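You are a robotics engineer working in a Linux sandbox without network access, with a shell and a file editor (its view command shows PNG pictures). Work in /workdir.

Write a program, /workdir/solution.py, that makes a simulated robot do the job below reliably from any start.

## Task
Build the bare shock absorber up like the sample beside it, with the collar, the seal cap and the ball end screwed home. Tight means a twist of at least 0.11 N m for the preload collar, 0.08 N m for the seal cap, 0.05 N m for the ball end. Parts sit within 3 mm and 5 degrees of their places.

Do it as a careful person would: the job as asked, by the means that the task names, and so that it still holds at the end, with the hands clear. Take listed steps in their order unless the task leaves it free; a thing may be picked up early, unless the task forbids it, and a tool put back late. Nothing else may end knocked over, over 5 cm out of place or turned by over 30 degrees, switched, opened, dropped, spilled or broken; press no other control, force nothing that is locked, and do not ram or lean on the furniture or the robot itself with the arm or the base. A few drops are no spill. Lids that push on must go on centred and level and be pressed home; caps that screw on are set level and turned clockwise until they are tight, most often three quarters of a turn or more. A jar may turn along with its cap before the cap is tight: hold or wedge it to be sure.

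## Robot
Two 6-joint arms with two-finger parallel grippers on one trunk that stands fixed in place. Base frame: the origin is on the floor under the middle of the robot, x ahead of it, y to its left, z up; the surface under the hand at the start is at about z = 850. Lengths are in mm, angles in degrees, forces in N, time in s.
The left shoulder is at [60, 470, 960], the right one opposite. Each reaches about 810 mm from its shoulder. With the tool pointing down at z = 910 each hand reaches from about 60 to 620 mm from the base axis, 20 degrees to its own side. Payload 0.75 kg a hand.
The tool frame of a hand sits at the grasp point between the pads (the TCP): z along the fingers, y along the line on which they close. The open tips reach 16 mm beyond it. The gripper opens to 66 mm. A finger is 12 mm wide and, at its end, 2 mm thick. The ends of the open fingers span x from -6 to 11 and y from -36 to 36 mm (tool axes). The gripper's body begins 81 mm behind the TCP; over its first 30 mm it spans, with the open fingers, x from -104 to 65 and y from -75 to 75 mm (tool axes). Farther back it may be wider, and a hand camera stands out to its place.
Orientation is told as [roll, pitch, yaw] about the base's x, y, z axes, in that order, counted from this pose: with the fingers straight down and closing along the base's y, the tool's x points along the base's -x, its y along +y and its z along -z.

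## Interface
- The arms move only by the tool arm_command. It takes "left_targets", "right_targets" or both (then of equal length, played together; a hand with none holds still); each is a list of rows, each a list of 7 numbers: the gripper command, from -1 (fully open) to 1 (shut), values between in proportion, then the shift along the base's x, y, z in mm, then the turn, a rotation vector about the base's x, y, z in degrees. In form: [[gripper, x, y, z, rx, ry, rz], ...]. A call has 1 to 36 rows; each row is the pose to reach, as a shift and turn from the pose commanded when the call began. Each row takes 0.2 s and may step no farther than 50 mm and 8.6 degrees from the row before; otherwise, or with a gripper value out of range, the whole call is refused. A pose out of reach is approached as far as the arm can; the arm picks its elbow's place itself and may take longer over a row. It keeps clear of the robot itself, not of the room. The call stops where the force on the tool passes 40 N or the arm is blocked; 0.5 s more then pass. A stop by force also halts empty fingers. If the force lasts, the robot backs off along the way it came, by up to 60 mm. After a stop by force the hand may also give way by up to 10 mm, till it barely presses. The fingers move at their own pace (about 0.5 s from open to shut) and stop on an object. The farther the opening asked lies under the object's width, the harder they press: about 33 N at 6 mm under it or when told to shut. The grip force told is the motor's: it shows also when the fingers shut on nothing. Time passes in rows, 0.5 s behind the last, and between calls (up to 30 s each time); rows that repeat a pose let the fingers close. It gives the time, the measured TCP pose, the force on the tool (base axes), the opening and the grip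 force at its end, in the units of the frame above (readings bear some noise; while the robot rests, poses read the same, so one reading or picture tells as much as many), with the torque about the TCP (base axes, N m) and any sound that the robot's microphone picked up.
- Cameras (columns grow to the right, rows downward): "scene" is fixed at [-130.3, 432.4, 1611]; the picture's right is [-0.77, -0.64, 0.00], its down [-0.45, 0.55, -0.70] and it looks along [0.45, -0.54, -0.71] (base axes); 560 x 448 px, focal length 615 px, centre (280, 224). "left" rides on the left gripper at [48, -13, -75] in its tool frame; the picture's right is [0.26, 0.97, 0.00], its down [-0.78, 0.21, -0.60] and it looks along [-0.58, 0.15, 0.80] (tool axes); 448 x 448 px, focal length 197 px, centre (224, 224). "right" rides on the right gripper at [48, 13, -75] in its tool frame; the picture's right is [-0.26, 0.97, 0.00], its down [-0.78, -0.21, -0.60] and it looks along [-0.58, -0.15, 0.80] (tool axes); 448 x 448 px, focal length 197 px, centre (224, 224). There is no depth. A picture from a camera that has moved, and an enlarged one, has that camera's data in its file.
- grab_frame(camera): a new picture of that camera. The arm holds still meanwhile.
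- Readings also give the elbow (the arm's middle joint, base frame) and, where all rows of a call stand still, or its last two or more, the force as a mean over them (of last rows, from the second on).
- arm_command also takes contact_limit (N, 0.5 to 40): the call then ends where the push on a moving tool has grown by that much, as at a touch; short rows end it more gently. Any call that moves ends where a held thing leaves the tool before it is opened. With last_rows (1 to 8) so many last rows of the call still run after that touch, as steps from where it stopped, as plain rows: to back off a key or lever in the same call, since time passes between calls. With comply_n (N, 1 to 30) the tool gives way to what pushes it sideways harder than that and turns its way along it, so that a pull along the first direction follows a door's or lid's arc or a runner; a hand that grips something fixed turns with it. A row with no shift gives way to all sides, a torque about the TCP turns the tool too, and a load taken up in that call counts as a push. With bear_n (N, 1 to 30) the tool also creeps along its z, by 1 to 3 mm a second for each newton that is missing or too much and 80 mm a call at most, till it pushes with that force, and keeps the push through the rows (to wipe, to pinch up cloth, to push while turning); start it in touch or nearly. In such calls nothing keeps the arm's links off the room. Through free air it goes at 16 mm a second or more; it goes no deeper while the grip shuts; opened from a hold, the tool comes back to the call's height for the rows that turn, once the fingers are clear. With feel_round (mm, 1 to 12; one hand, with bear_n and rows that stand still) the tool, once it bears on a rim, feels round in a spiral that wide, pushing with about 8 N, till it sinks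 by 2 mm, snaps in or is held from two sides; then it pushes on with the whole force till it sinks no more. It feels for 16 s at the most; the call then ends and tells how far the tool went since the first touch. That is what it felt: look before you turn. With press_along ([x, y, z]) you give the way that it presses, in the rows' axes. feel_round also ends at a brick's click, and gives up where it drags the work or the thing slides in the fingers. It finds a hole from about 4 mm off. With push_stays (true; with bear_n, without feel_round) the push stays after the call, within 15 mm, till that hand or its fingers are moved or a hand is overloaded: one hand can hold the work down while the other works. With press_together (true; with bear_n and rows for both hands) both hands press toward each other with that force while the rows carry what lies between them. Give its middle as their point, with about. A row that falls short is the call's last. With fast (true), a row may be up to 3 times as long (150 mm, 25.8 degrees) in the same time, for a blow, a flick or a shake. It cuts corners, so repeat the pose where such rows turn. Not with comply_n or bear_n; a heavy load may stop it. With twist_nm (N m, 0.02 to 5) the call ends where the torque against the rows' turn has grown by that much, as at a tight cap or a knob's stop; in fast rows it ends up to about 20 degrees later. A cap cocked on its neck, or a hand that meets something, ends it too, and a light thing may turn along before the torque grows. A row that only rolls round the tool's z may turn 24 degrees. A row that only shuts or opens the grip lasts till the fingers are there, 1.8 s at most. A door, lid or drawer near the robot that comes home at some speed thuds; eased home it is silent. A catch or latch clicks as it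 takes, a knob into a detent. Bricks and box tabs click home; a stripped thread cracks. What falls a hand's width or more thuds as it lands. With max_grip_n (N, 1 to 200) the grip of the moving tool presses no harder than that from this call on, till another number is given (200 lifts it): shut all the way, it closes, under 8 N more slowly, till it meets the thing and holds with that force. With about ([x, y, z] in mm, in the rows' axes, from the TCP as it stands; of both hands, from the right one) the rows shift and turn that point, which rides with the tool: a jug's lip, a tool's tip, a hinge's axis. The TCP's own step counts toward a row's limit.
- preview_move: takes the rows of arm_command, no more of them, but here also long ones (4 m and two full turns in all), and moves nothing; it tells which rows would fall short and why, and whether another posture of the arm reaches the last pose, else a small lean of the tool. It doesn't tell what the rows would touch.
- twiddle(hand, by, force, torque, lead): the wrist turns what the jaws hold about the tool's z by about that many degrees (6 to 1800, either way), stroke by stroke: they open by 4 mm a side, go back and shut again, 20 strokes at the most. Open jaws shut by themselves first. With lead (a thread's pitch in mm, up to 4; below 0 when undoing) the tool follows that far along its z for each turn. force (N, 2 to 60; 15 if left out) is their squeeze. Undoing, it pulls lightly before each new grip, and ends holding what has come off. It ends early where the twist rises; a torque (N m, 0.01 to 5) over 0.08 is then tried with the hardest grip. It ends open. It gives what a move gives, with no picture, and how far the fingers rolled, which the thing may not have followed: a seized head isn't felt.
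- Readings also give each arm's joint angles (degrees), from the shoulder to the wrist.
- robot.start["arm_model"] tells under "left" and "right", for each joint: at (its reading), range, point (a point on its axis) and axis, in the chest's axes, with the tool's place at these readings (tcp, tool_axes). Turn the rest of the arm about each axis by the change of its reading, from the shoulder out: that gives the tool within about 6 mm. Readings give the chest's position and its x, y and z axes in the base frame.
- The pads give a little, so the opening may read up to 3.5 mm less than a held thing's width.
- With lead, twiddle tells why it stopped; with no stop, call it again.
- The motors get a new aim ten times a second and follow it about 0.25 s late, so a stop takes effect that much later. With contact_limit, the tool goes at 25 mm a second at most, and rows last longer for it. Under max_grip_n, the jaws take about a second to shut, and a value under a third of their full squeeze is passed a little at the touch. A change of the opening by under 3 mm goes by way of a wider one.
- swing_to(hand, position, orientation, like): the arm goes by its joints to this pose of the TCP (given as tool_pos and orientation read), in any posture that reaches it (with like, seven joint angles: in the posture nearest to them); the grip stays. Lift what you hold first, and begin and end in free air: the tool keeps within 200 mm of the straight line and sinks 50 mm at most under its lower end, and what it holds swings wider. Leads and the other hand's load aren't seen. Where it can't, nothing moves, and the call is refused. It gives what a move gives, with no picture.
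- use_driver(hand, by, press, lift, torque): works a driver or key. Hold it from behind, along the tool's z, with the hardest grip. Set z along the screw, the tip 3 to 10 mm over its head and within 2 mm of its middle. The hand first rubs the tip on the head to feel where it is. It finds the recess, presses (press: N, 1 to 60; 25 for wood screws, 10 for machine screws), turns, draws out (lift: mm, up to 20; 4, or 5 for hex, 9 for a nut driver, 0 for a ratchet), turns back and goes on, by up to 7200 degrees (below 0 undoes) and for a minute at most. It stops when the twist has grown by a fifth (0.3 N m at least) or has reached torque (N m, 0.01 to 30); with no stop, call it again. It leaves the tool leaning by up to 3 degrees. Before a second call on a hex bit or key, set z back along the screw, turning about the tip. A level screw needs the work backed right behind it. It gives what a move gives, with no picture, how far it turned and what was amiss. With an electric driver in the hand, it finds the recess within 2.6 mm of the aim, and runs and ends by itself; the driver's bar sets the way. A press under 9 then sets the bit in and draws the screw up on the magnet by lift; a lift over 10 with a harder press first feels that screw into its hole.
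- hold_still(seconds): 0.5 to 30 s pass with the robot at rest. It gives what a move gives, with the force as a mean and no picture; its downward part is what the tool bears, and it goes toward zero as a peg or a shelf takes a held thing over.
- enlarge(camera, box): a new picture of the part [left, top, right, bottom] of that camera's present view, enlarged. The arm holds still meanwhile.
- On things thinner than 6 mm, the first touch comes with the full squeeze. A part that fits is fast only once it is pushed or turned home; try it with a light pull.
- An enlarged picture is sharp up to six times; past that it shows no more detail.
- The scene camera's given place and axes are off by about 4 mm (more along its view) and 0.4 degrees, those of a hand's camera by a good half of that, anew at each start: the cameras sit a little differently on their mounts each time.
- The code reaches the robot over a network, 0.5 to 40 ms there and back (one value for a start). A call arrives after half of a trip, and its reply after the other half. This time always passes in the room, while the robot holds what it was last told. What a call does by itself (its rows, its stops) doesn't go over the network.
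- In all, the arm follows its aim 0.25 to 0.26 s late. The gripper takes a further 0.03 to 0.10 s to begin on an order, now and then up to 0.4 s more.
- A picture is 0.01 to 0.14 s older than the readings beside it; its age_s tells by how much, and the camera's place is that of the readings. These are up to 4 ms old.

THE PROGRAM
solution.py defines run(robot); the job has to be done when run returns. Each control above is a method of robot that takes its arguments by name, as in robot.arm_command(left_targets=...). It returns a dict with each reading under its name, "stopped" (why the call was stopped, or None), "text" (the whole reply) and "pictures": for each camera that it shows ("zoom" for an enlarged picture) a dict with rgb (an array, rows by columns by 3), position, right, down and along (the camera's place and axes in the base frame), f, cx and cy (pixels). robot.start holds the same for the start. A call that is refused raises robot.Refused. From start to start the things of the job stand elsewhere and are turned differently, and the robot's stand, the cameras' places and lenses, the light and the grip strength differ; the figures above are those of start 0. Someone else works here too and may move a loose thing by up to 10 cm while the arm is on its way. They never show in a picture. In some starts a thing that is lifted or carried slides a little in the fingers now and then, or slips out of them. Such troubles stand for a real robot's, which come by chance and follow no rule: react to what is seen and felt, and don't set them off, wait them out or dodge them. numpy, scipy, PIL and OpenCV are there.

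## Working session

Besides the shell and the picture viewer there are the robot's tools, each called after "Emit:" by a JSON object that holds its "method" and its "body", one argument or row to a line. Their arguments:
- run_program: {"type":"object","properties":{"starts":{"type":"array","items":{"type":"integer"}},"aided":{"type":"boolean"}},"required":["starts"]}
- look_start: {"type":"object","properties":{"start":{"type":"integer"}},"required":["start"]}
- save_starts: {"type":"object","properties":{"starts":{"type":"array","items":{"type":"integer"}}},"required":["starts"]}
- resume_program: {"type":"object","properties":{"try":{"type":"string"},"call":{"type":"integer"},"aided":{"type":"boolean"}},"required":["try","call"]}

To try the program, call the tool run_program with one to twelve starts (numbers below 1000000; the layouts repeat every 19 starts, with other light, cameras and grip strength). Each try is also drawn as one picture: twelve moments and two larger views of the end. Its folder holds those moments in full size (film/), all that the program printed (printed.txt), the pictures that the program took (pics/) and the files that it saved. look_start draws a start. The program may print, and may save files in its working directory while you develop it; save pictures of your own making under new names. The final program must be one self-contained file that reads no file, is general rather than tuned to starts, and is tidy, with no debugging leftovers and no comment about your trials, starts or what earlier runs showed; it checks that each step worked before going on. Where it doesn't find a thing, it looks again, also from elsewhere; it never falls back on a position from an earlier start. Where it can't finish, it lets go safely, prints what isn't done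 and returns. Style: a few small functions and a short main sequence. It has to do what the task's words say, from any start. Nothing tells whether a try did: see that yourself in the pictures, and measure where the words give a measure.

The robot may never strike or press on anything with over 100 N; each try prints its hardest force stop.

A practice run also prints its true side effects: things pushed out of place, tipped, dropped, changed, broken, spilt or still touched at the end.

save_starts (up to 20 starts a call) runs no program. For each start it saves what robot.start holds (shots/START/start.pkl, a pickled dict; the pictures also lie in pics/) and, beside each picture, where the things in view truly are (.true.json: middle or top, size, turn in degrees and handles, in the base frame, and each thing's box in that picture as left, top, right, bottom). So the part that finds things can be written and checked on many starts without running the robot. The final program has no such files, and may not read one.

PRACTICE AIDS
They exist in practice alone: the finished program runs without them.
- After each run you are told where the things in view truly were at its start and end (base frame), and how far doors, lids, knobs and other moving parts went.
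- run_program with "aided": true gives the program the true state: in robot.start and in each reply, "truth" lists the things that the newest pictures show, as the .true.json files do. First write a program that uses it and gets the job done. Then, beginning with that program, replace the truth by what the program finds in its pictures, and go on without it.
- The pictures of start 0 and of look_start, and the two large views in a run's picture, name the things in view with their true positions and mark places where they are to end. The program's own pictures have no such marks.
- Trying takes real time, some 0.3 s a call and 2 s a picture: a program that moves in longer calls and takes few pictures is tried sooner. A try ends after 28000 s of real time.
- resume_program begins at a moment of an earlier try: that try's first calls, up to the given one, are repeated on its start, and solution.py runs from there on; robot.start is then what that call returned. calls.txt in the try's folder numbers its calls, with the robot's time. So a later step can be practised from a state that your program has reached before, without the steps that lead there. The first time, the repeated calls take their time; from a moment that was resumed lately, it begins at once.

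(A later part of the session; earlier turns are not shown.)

View /workdir/dev/m_scene_0.png

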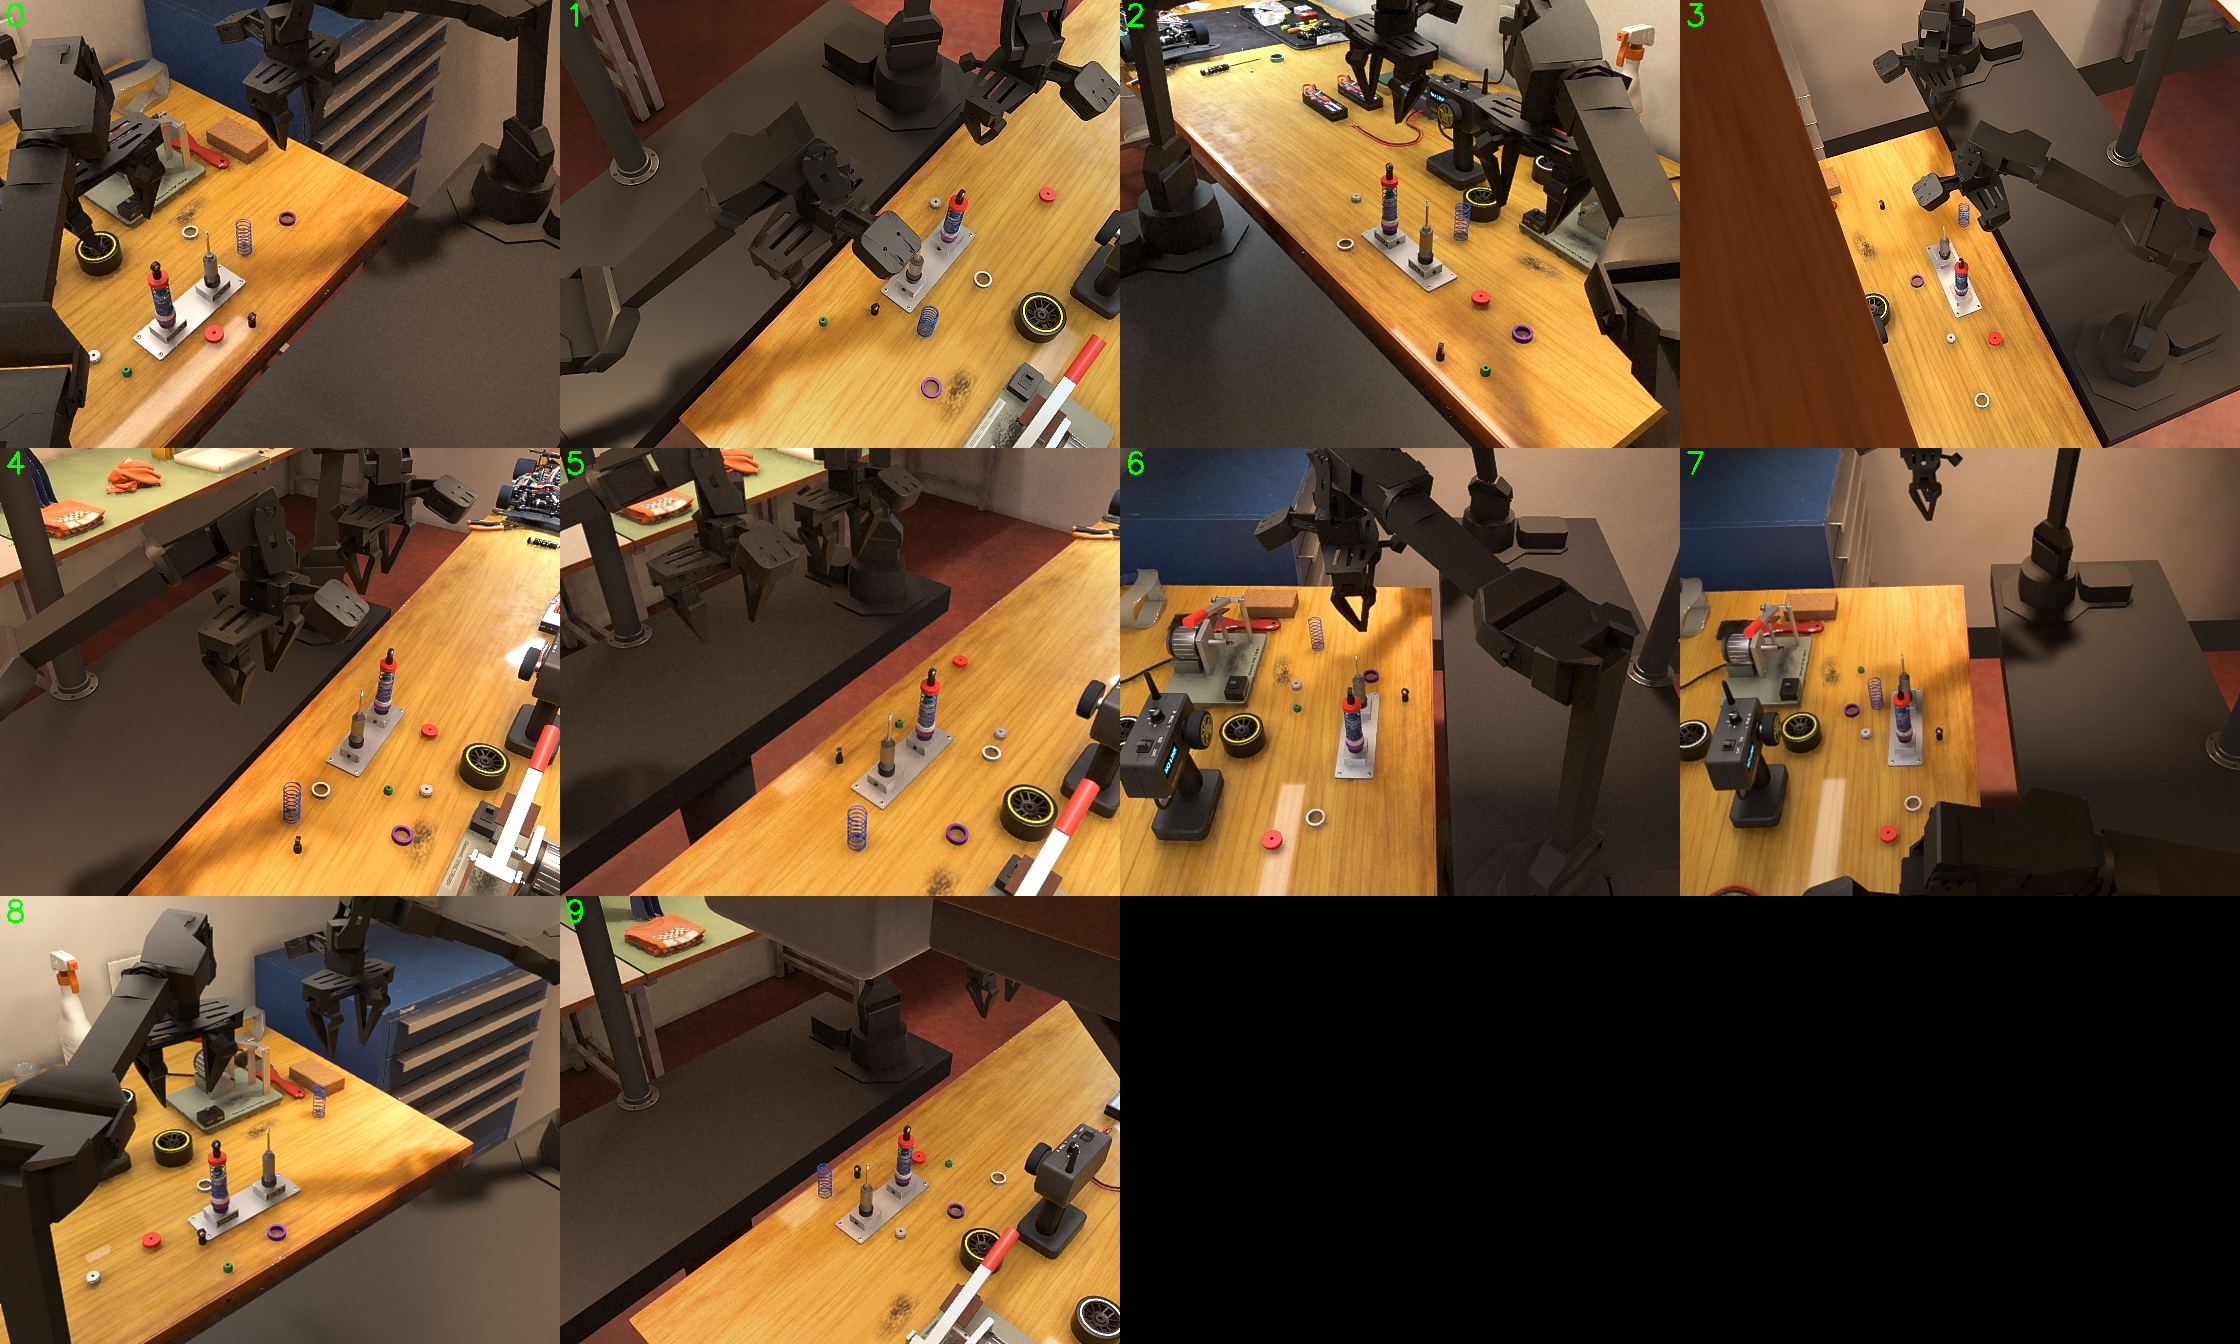

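View /workdir/dev/m_scene_1.png

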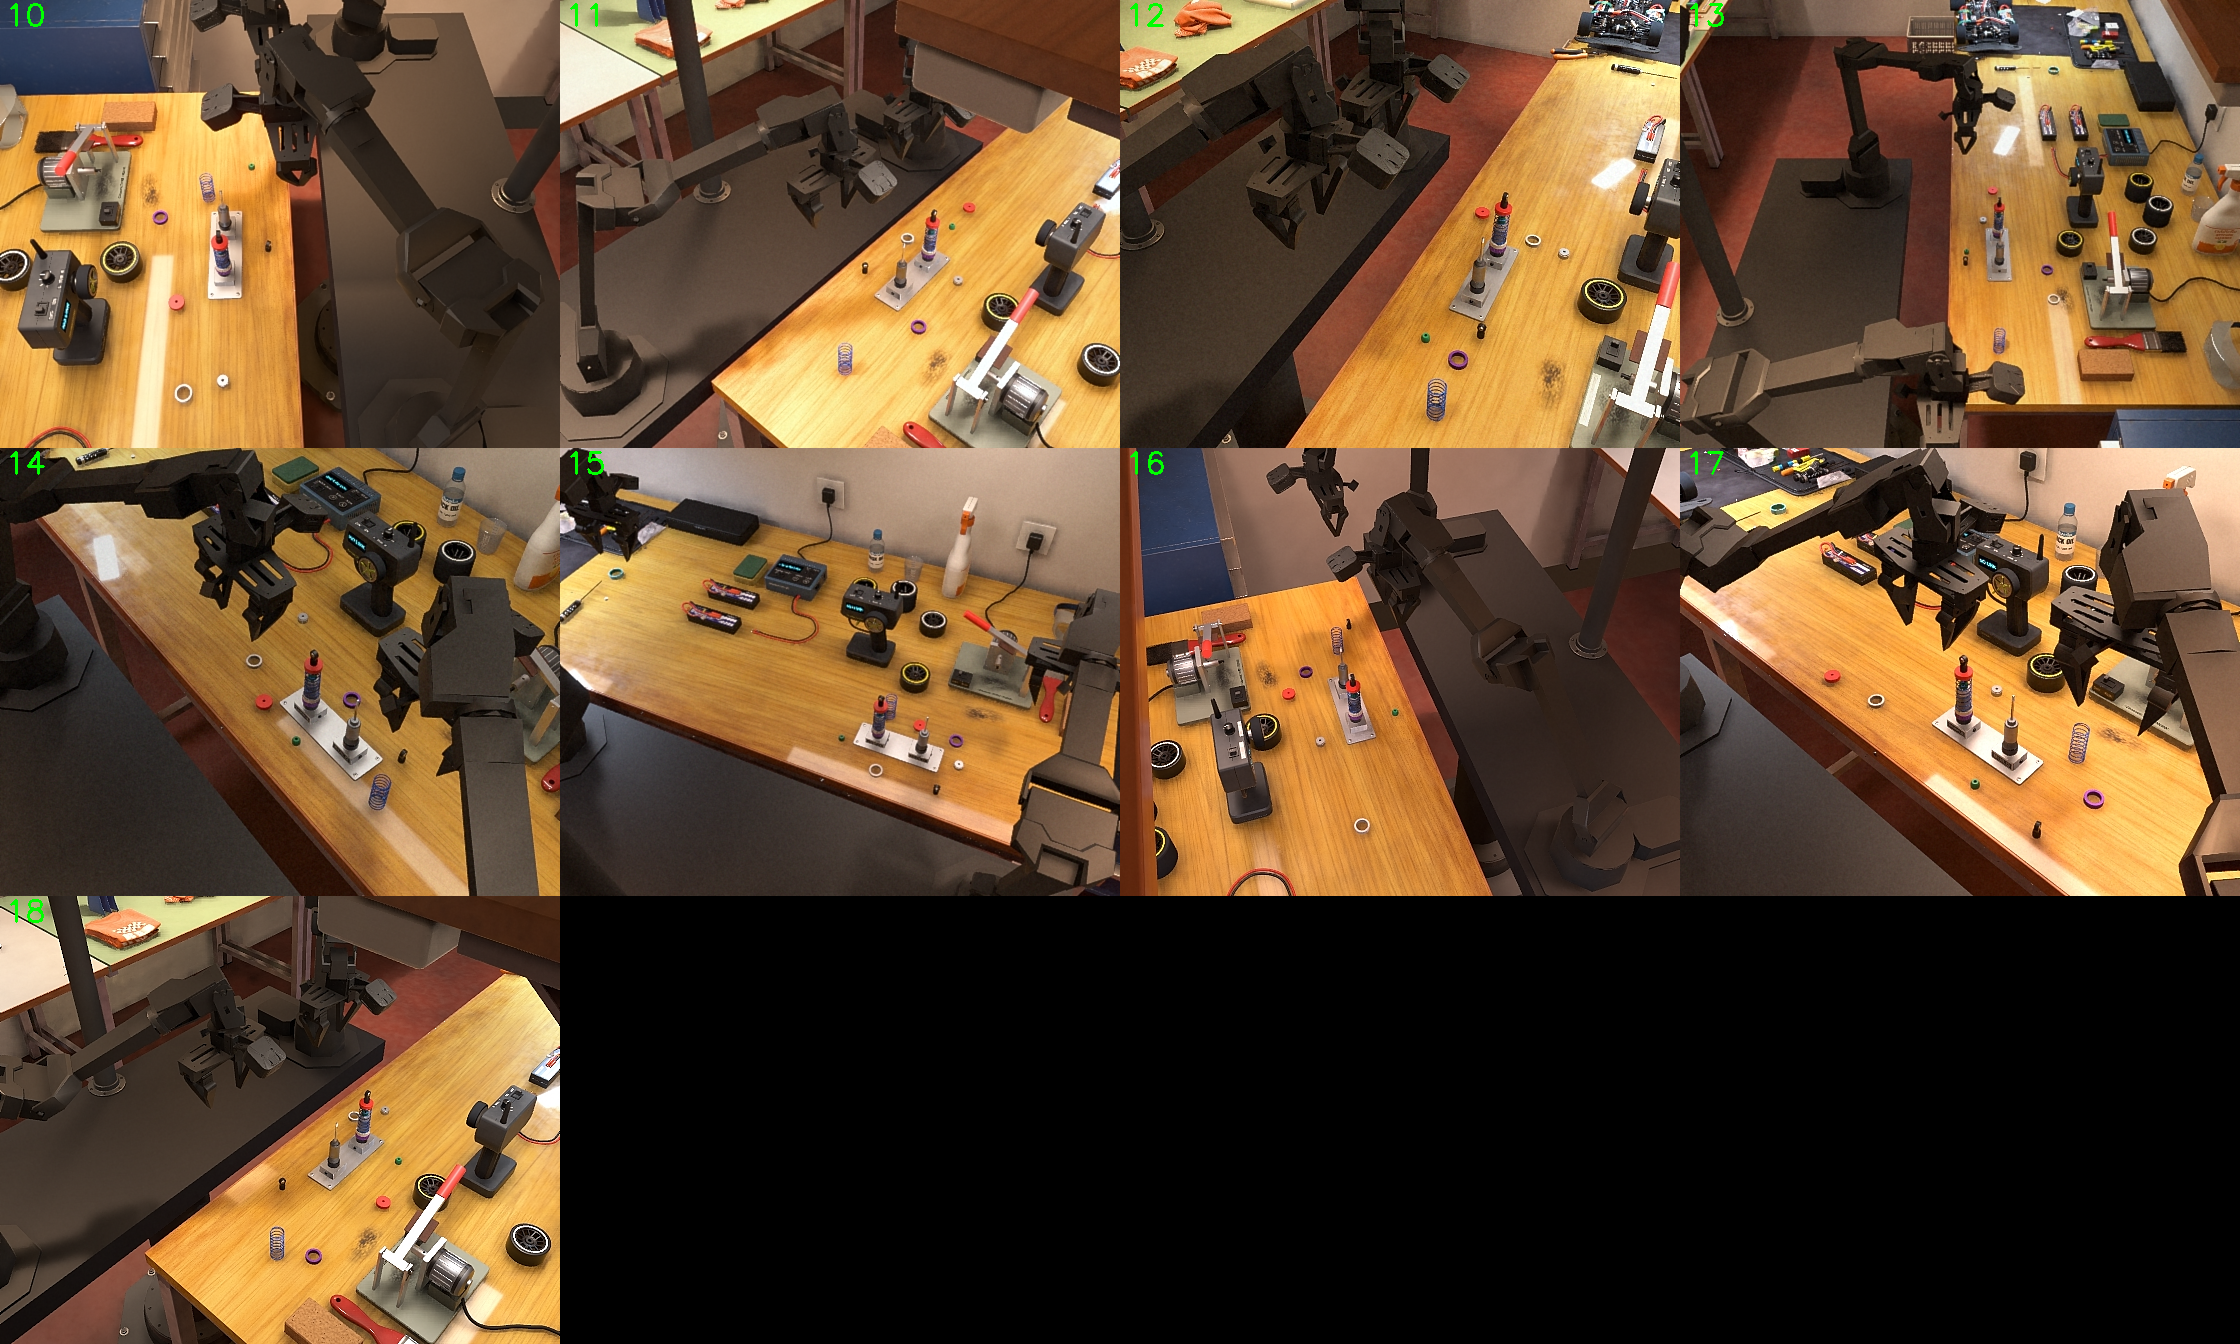

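View /workdir/dev/m_left_0.png

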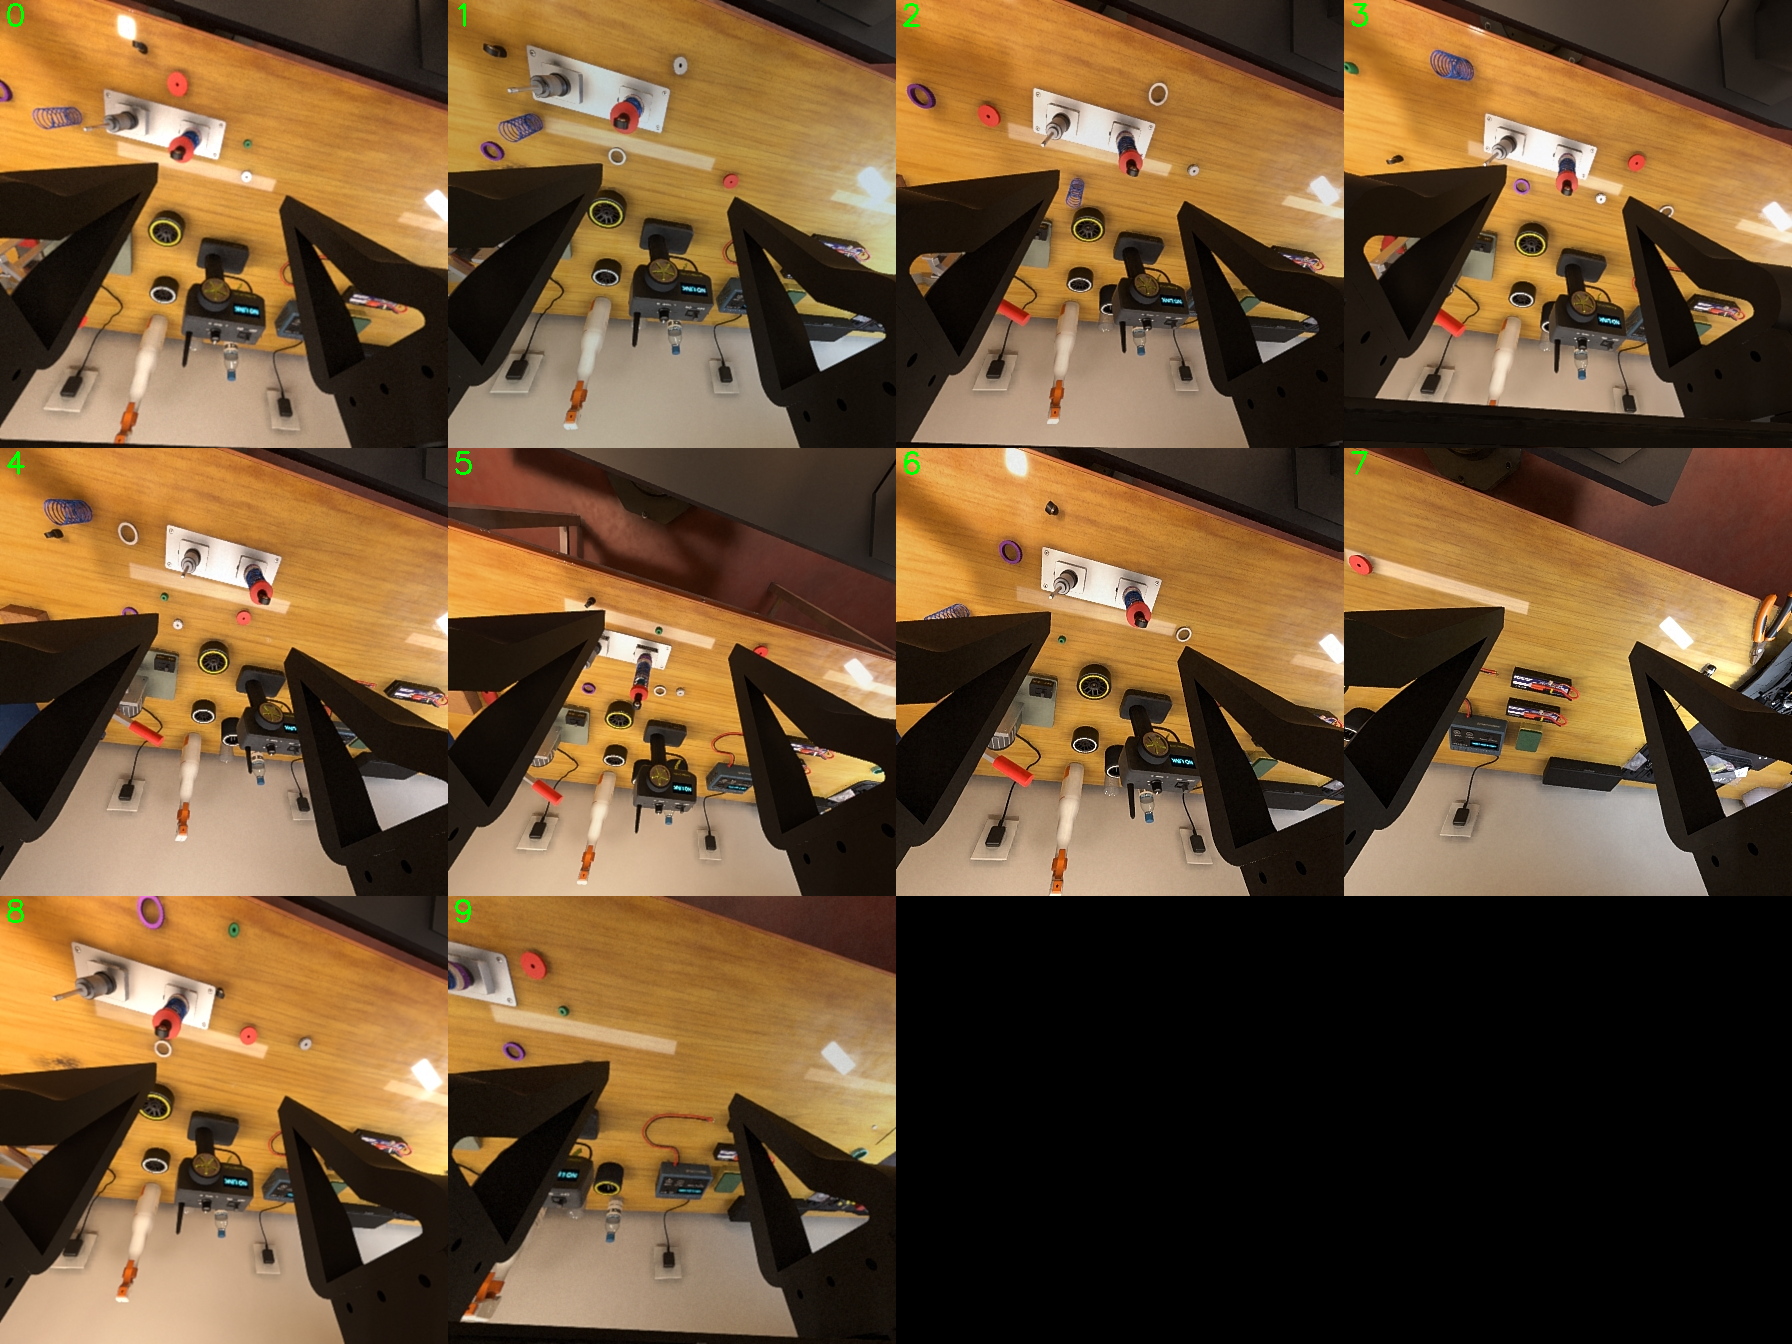

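```bash
cd /workdir; cat > solution.py <<'E'
import numpy as np, json, pickle
def show(r):
    print(r['text']); print({k:(v if k not in('pictures','text','truth') else '...') for k,v in r.items() if k!='arm_model'})
    for c,p in r['pictures'].items(): print(c,{a:(b if a!='rgb' else b.shape) for a,b in p.items()})
def run(robot):
    print([a for a in dir(robot) if not a.startswith('_')])
    print(json.dumps(robot.start.get('truth'))[:3000])
    r=robot.enlarge(camera='scene',box=[230,195,340,335]); show(r)
    r=robot.enlarge(camera='scene',box=[240,200,330,290]); show(r)
    r=robot.enlarge(camera='scene',box=[290,230,380,320]); show(r)
    r=robot.enlarge(camera='scene',box=[275,200,295,220]); show(r)
    r=robot.grab_frame(camera='left'); show(r)
    r=robot.arm_command(left_targets=[[-1,0,0,-10,0,0,0]]); show(r)
    r=robot.arm_command(left_targets=[[-1,0,0,-10,0,0,0]]*4); show(r)
    r=robot.hold_still(seconds=1); show(r)
    r=robot.preview_move(left_targets=[[-1,0,-300,-200,0,0,0]]); print(r)
E
```

```text
(no output)
```

Emit:
{"method": "run_program", "body": {
  "starts": [17],
  "aided": true
}}

```text
start 17: the program ran to its end; ended at 4 s after 9 calls; force stops 0; side effects: none; picture: runs/003_start17/film.png
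truly, at the start (base frame, mm): bump stop middle [301.0, -17.0, 855.0], turned 10.0 degrees; spacer ring middle [319.0, 224.0, 854.0], turned 50.0 degrees; shock spring middle [449.0, -94.0, 882.0], turned 95.0 degrees; spring cup middle [306.0, 326.0, 856.0], turned -15.0 degrees; preload collar middle [397.0, -159.0, 854.0], turned -66.0 degrees; seal cap middle [476.0, 91.0, 856.0], turned -174.0 degrees; ball end middle [296.0, -135.0, 864.0], turned -165.0 degrees; steering wheel middle [566.0, 156.0, 1002.0], turned to 0.0 degrees (shut 0.0, open 35.0); steering trim knob middle [607.0, 168.0, 1043.0], turned to -0.0 degrees (shut -90.0, open 90.0); transmitter power switch middle [607.0, 217.0, 1042.0], slid to 0.0 (shut 0.0, open 8.0); yellow-ringed spare front wheel middle [560.0, 50.0, 867.0], turned -90.0 degrees; truing lever middle [625.0, -97.0, 1005.0], turned to -0.0 degrees (shut 0.0, open 28.0); radio transmitter middle [610.0, 182.0, 966.0], turned -90.0 degrees; truer switch middle [594.0, -46.0, 890.0], slid to 0.0 (shut 0.0, open 12.0); truer arbor middle [633.0, -120.0, 920.0], turned to -0.0 degrees (shut 0.0, open 360.0); sanding block middle [590.0, -315.0, 865.0], turned 0.0 degrees
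truly, at the end (base frame, mm): bump stop middle [301.0, -17.0, 855.0], turned 10.0 degrees; spacer ring middle [319.0, 224.0, 854.0], turned 50.0 degrees; shock spring middle [449.0, -94.0, 882.0], turned 95.0 degrees; spring cup middle [306.0, 326.0, 856.0], turned -15.0 degrees; preload collar middle [397.0, -159.0, 854.0], turned -66.0 degrees; seal cap middle [476.0, 91.0, 856.0], turned -174.0 degrees; ball end middle [296.0, -135.0, 864.0], turned -165.0 degrees; steering wheel middle [566.0, 156.0, 1002.0], turned to 0.0 degrees (shut 0.0, open 35.0); steering trim knob middle [607.0, 168.0, 1043.0], turned to -0.0 degrees (shut -90.0, open 90.0); yellow-ringed spare front wheel middle [560.0, 50.0, 867.0], turned -90.0 degrees; transmitter power switch middle [607.0, 217.0, 1042.0], slid to 0.0 (shut 0.0, open 8.0); radio transmitter middle [610.0, 182.0, 966.0], turned -90.0 degrees; truing lever middle [625.0, -97.0, 1005.0], turned to -0.0 degrees (shut 0.0, open 28.0); truer switch middle [594.0, -46.0, 890.0], slid to 0.0 (shut 0.0, open 12.0); truer arbor middle [633.0, -120.0, 920.0], turned to -0.0 degrees (shut 0.0, open 360.0); sanding block middle [590.0, -315.0, 865.0], turned 0.0 degrees
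truly, parts that move: steering wheel turns from 0 (shut) to 35 (open) degrees: 0 at the start, 0 to 0 on the way, 0 at the end; steering trim knob turns from -90 (shut) to 90 (open) degrees: -0 at the start, -0 to -0 on the way, -0 at the end; transmitter power switch slides from 0 (shut) to 8 (open) mm: 0 at the start, 0 to 0 on the way, 0 at the end; truing lever turns from 0 (shut) to 28 (open) degrees: -0 at the start, -0 to -0 on the way, -0 at the end; truer switch slides from 0 (shut) to 12 (open) mm: 0 at the start, 0 to 0 on the way, 0 at the end; truer arbor turns from 0 (shut) to 360 (open) degrees: -0 at the start, -0 to -0 on the way, -0 at the end
me': 'spacer ring', 'centre': [319.0, 224.0, 854.0], 'size': [27.0, 27.0, 8.0], 'yaw': 50.0, 'tilt': 0, 'foot_top_z': [850.0, 858.0]}, {'name': 'shock spring', 'centre': [449.0, -94.0, 882.0], 'size': [24.0, 24.0, 65.0], 'yaw': 95.0, 'tilt': 0, 'foot_top_z': [850.0, 915.0]}, {'name': 'spring cup', 'centre': [306.0, 326.0, 856.0], 'size': [27.0, 27.0, 12.0], 'yaw': -15.0, 'tilt': 0, 'foot_top_z': [850.0, 862.0]}, {'name': 'preload collar', 'centre': [397.0, -159.0, 854.0], 'size': [28.0, 28.0, 9.0], 'yaw': -66.0, 'tilt': 0, 'foot_top_z': [850.0, 859.0]}, {'name': 'seal cap', 'centre': [476.0, 91.0, 856.0], 'size': [19.0, 19.0, 12.0], 'yaw': -174.0, 'tilt': 0, 'foot_top_z': [850.0, 861.0]}, {'name': 'ball end', 'centre': [296.0, -135.0, 864.0], 'size': [14.0, 11.0, 28.0], 'yaw': -165.0, 'tilt': 0, 'foot_top_z': [850.0, 878.0]}, {'name': 'steering wheel', 'centre': [566.0, 156.0, 1002.0], 'handles': [[565.0, 156.0, 1002.0]], 'moves': 'turns', 'axis': [1.0, 0.0, 0.0], 'pivot': [580.0, 156.0, 1002.0], 'now': 0.0, 'shut_open': [0.0, 35.0]}, {'name': 'steering trim knob', 'centre': [607.0, 168.0, 1043.0], 'handles': [[607.0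, 168.0, 1045.0]], 'moves': 'turns', 'axis': [0.0, 0.0, -1.0], 'pivot': [607.0, 168.0, 1036.0], 'now': -0.0, 'shut_open': [-90.0, 90.0]}, {'name': 'yellow-ringed spare front wheel', 'centre': [560.0, 50.0, 867.0], 'size': [69.0, 69.0, 35.0], 'yaw': -90.0, 'tilt': 0, 'foot_top_z': [850.0, 885.0]}, {'name': 'transmitter power switch', 'centre': [607.0, 217.0, 1042.0], 'handles': [[607.0, 217.0, 1043.0]], 'moves': 'slides', 'axis': [0.0, -1.0, 0.0], 'now': 0.0, 'shut_open': [0.0, 8.0]}, {'name': 'radio transmitter', 'centre': [610.0, 182.0, 966.0], 'size': [134.0, 76.0, 232.0], 'yaw': -90.0, 'tilt': 0, 'foot_top_z': [850.0, 1082.0]}, {'name': 'truing lever', 'centre': [625.0, -97.0, 1005.0], 'handles': [[625.0, -47.0, 1030.0]], 'moves': 'turns', 'axis': [-1.0, 0.0, 0.0], 'pivot': [625.0, -190.0, 963.0], 'now': -0.0, 'shut_open': [0.0, 28.0]}, {'name': 'truer switch', 'centre': [594.0, -46.0, 890.0], 'handles': [[594.0, -46.0, 891.0]], 'moves': 'slides', 'axis': [0.0, -1.0, 0.0], 'now': 0.0, 'shut_open': [0.0, 12.0]}, {'name': 'truer arbor', 'centre': [633.0, -120.0, 920.0], 'moves': 'turns', 'axis': [-1.0, 0.0, 0.0], 'pivot': [619.0, -120.0, 920.0], 'now': -0.0, 'shut_open': [0.0, 360.0]}, {'name': 'sanding block', 'centre': [590.0, -315.0, 865.0], 'size': [110.0, 62.0, 30.0], 'yaw': 0.0, 'tilt': 0, 'foot_top_z': [850.0, 880.0]}], 'pictures': {}}
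```

```bash
cd /workdir; ls -R runs/003_start17; cat runs/003_start17/calls.txt; cut -c1-900 runs/003_start17/printed.txt | grep -v "^{'stopped" | head -150
```

```text
runs/003_start17:
calls.txt
film
film.png
pics
printed.txt
solution.py

runs/003_start17/film:
00_0s.png
01_0s.png
02_0s.png
03_0s.png
04_0s.png
05_0s.png
06_4s.png
07_4s.png
08_4s.png
09_4s.png
10_4s.png
11_4s.png

runs/003_start17/pics:
000_left.json
000_left.png
000_right.json
000_right.png
000_scene.json
000_scene.png
001_zoom.json
001_zoom.png
002_zoom.json
002_zoom.png
003_zoom.json
003_zoom.png
004_zoom.json
004_zoom.png
005_left.json
005_left.png
1 0.0 s enlarge
2 0.1 s enlarge
3 0.1 s enlarge
4 0.1 s enlarge
5 0.2 s grab_frame
6 0.9 s arm_command
7 2.3 s arm_command
8 3.8 s hold_still
9 3.8 s preview_move
['Refused', 'start']
[{"name": "bump stop", "centre": [301.0, -17.0, 855.0], "size": [13.0, 13.0, 11.0], "yaw": 10.0, "tilt": 0, "foot_top_z": [850.0, 861.0]}, {"name": "spacer ring", "centre": [319.0, 224.0, 854.0], "size": [27.0, 27.0, 8.0], "yaw": 50.0, "tilt": 0, "foot_top_z": [850.0, 858.0]}, {"name": "shock spring", "centre": [449.0, -94.0, 882.0], "size": [24.0, 24.0, 65.0], "yaw": 95.0, "tilt": 0, "foot_top_z": [850.0, 915.0]}, {"name": "spring cup", "centre": [306.0, 326.0, 856.0], "size": [27.0, 27.0, 12.0], "yaw": -15.0, "tilt": 0, "foot_top_z": [850.0, 862.0]}, {"name": "preload collar", "centre": [397.0, -159.0, 854.0], "size": [28.0, 28.0, 9.0], "yaw": -66.0, "tilt": 0, "foot_top_z": [850.0, 859.0]}, {"name": "seal cap", "centre": [476.0, 91.0, 856.0], "size": [19.0, 19.0, 12.0], "yaw": -174.0, "tilt": 0, "foot_top_z": [850.0, 861.0]}, {"name": "ball end", "centre": [296.0, -135.0, 864.0], "siz
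3.20 times; it has an f, cx and cy of its own
zoom {'position': array([-133.9, -396.8, 1574.6]), 'right': array([ 0.6874, -0.7263,  0.    ]), 'down': array([-0.4735, -0.4481, -0.7583]), 'along': array([ 0.5507,  0.5212, -0.6519]), 'f': 1969.4, 'cx': 264.0, 'cy': 92.8, 'age_s': 0.082, 'rgb': (448, 560, 3)}
4.98 times; it has an f, cx and cy of its own
zoom {'position': array([-133.9, -396.8, 1574.6]), 'right': array([ 0.6874, -0.7263,  0.    ]), 'down': array([-0.4735, -0.4481, -0.7583]), 'along': array([ 0.5507,  0.5212, -0.6519]), 'f': 3063.5, 'cx': 255.1, 'cy': 119.5, 'age_s': 0.055, 'rgb': (448, 560, 3)}
4.98 times; it has an f, cx and cy of its own
zoom {'position': array([-133.9, -396.8, 1574.6]), 'right': array([ 0.6874, -0.7263,  0.    ]), 'down': array([-0.4735, -0.4481, -0.7583]), 'along': array([ 0.5507,  0.5212, -0.6519]), 'f': 3063.5, 'cx': 6.2, 'cy': -29.9, 'age_s': 0.095, 'rgb': (448, 560, 3)}
16.00 times; it has an f, cx and cy of its own
zoom {'position': array([-133.9, -396.8, 1574.6]), 'right': array([ 0.6874, -0.7263,  0.    ]), 'down': array([-0.4735, -0.4481, -0.7583]), 'along': array([ 0.5507,  0.5212, -0.6519]), 'f': 9847.0, 'cx': 200.0, 'cy': 448.0, 'age_s': 0.059, 'rgb': (448, 560, 3)}
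taken
left {'position': array([ 238.7,   39.9, 1193.4]), 'right': array([-0.2509,  0.9679,  0.0188]), 'down': array([0.7824, 0.1913, 0.5927]), 'along': array([ 0.57  ,  0.1634, -0.8052]), 'f': 196.8, 'cx': 224.0, 'cy': 224.0, 'age_s': 0.02, 'rgb': (448, 448, 3)}
clock: 0.9
left_tool_pos: [285.6, 52.0, 1102.8]
left_orientation: [1.5, 0.9, -0.3]
left_force: [7.3, -11.2, 5.5]
left_wrist_torque: [0.08, 0.0, 0.14]
left_width: 65.9
left_grip_force: 0.1
left_joint angles: [61.6, 30.6, 0.0, 36.9, 0.1, 114.3, 61.3]
left_elbow: [157.1, 290.1, 1187.8]
right_tool_pos: [292.4, -199.7, 1142.6]
right_orientation: [-0.8, 0.7, 0.2]
right_force: [0.0, -0.2, 0.2]
right_wrist_torque: [0.06, 0.02, 0.03]
right_width: 65.9
right_grip_force: 0.1
right_joint angles: [49.3, 2.5, 0.0, 70.9, 0.0, 107.7, 49.1]
right_elbow: [107.0, -415.1, 1257.0]
left joints allow a turn about the tool's z of: [230.0, -110.0]
chest position: [-0.1, 0.0, 960.0]
chest axes: [[1.0, 0.0, 0.0], [0.0, 1.0, 0.0], [0.0, 0.0, 1.0]]
clock: 2.3
left_tool_pos: [285.2, 52.6, 1092.1]
left_orientation: [1.5, 0.9, -0.4]
left_force: [5.8, -11.8, 5.1]
left_mean force: [5.65, -11.72, 5.36]
left_wrist_torque: [0.1, -0.04, 0.06]
left_width: 65.9
left_grip_force: 0.0
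left_joint angles: [61.6, 28.9, 0.0, 42.1, 0.1, 110.8, 61.2]
left_elbow: [154.0, 296.9, 1193.8]
right_tool_pos: [292.4, -199.8, 1142.6]
right_orientation: [-0.9, 0.7, 0.2]
right_force: [0.0, -0.3, -0.6]
right_mean force: [0.36, -0.08, 0.04]
right_wrist_torque: [0.04, 0.02, 0.02]
right_width: 65.9
right_grip_force: 0.1
right_joint angles: [49.3, 2.6, 0.0, 70.9, 0.0, 107.7, 49.1]
right_elbow: [107.0, -415.1, 1257.0]
left joints allow a turn about the tool's z of: [230.0, -110.0]
chest position: [-0.1, 0.0, 960.0]
chest axes: [[1.0, 0.0, 0.0], [0.0, 1.0, 0.0], [0.0, 0.0, 1.0]]
clock: 3.8
left_tool_pos: [285.3, 52.8, 1092.2]
left_orientation: [1.5, 0.9, -0.3]
left_force: [6.8, -10.6, 4.4]
left_mean force: [5.52, -11.22, 5.29]
left_wrist_torque: [0.11, -0.01, 0.07]
left_width: 65.9
left_grip_force: 0.0
left_joint angles: [61.6, 28.8, 0.0, 42.2, 0.1, 110.8, 61.2]
left_elbow: [154.0, 296.9, 1193.8]
right_tool_pos: [292.3, -199.8, 1142.5]
right_orientation: [-0.9, 0.7, 0.2]
right_force: [-0.1, 0.1, -0.6]
right_mean force: [0.15, -0.1, 0.06]
right_wrist_torque: [0.03, 0.01, 0.03]
right_width: 65.9
right_grip_force: 0.1
right_joint angles: [49.3, 2.6, 0.0, 70.9, 0.0, 107.7, 49.1]
right_elbow: [107.0, -415.1, 1257.0]
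chest position: [-0.1, 0.0, 960.0]
chest axes: [[1.0, 0.0, 0.0], [0.0, 1.0, 0.0], [0.0, 0.0, 1.0]]
```

```bash
cd /workdir; python3 -c "
import cv2,numpy as np
a=[cv2.imread(f'runs/003_start17/pics/00{i}_zoom.png') for i in (1,2,3,4)]
cv2.imwrite('dev/v.png',cv2.resize(np.vstack([np.hstack(a[:2]),np.hstack(a[2:])]),None,fx=1.4,fy=1.4,interpolation=cv2.INTER_CUBIC))"
```

```text
(no output)
```

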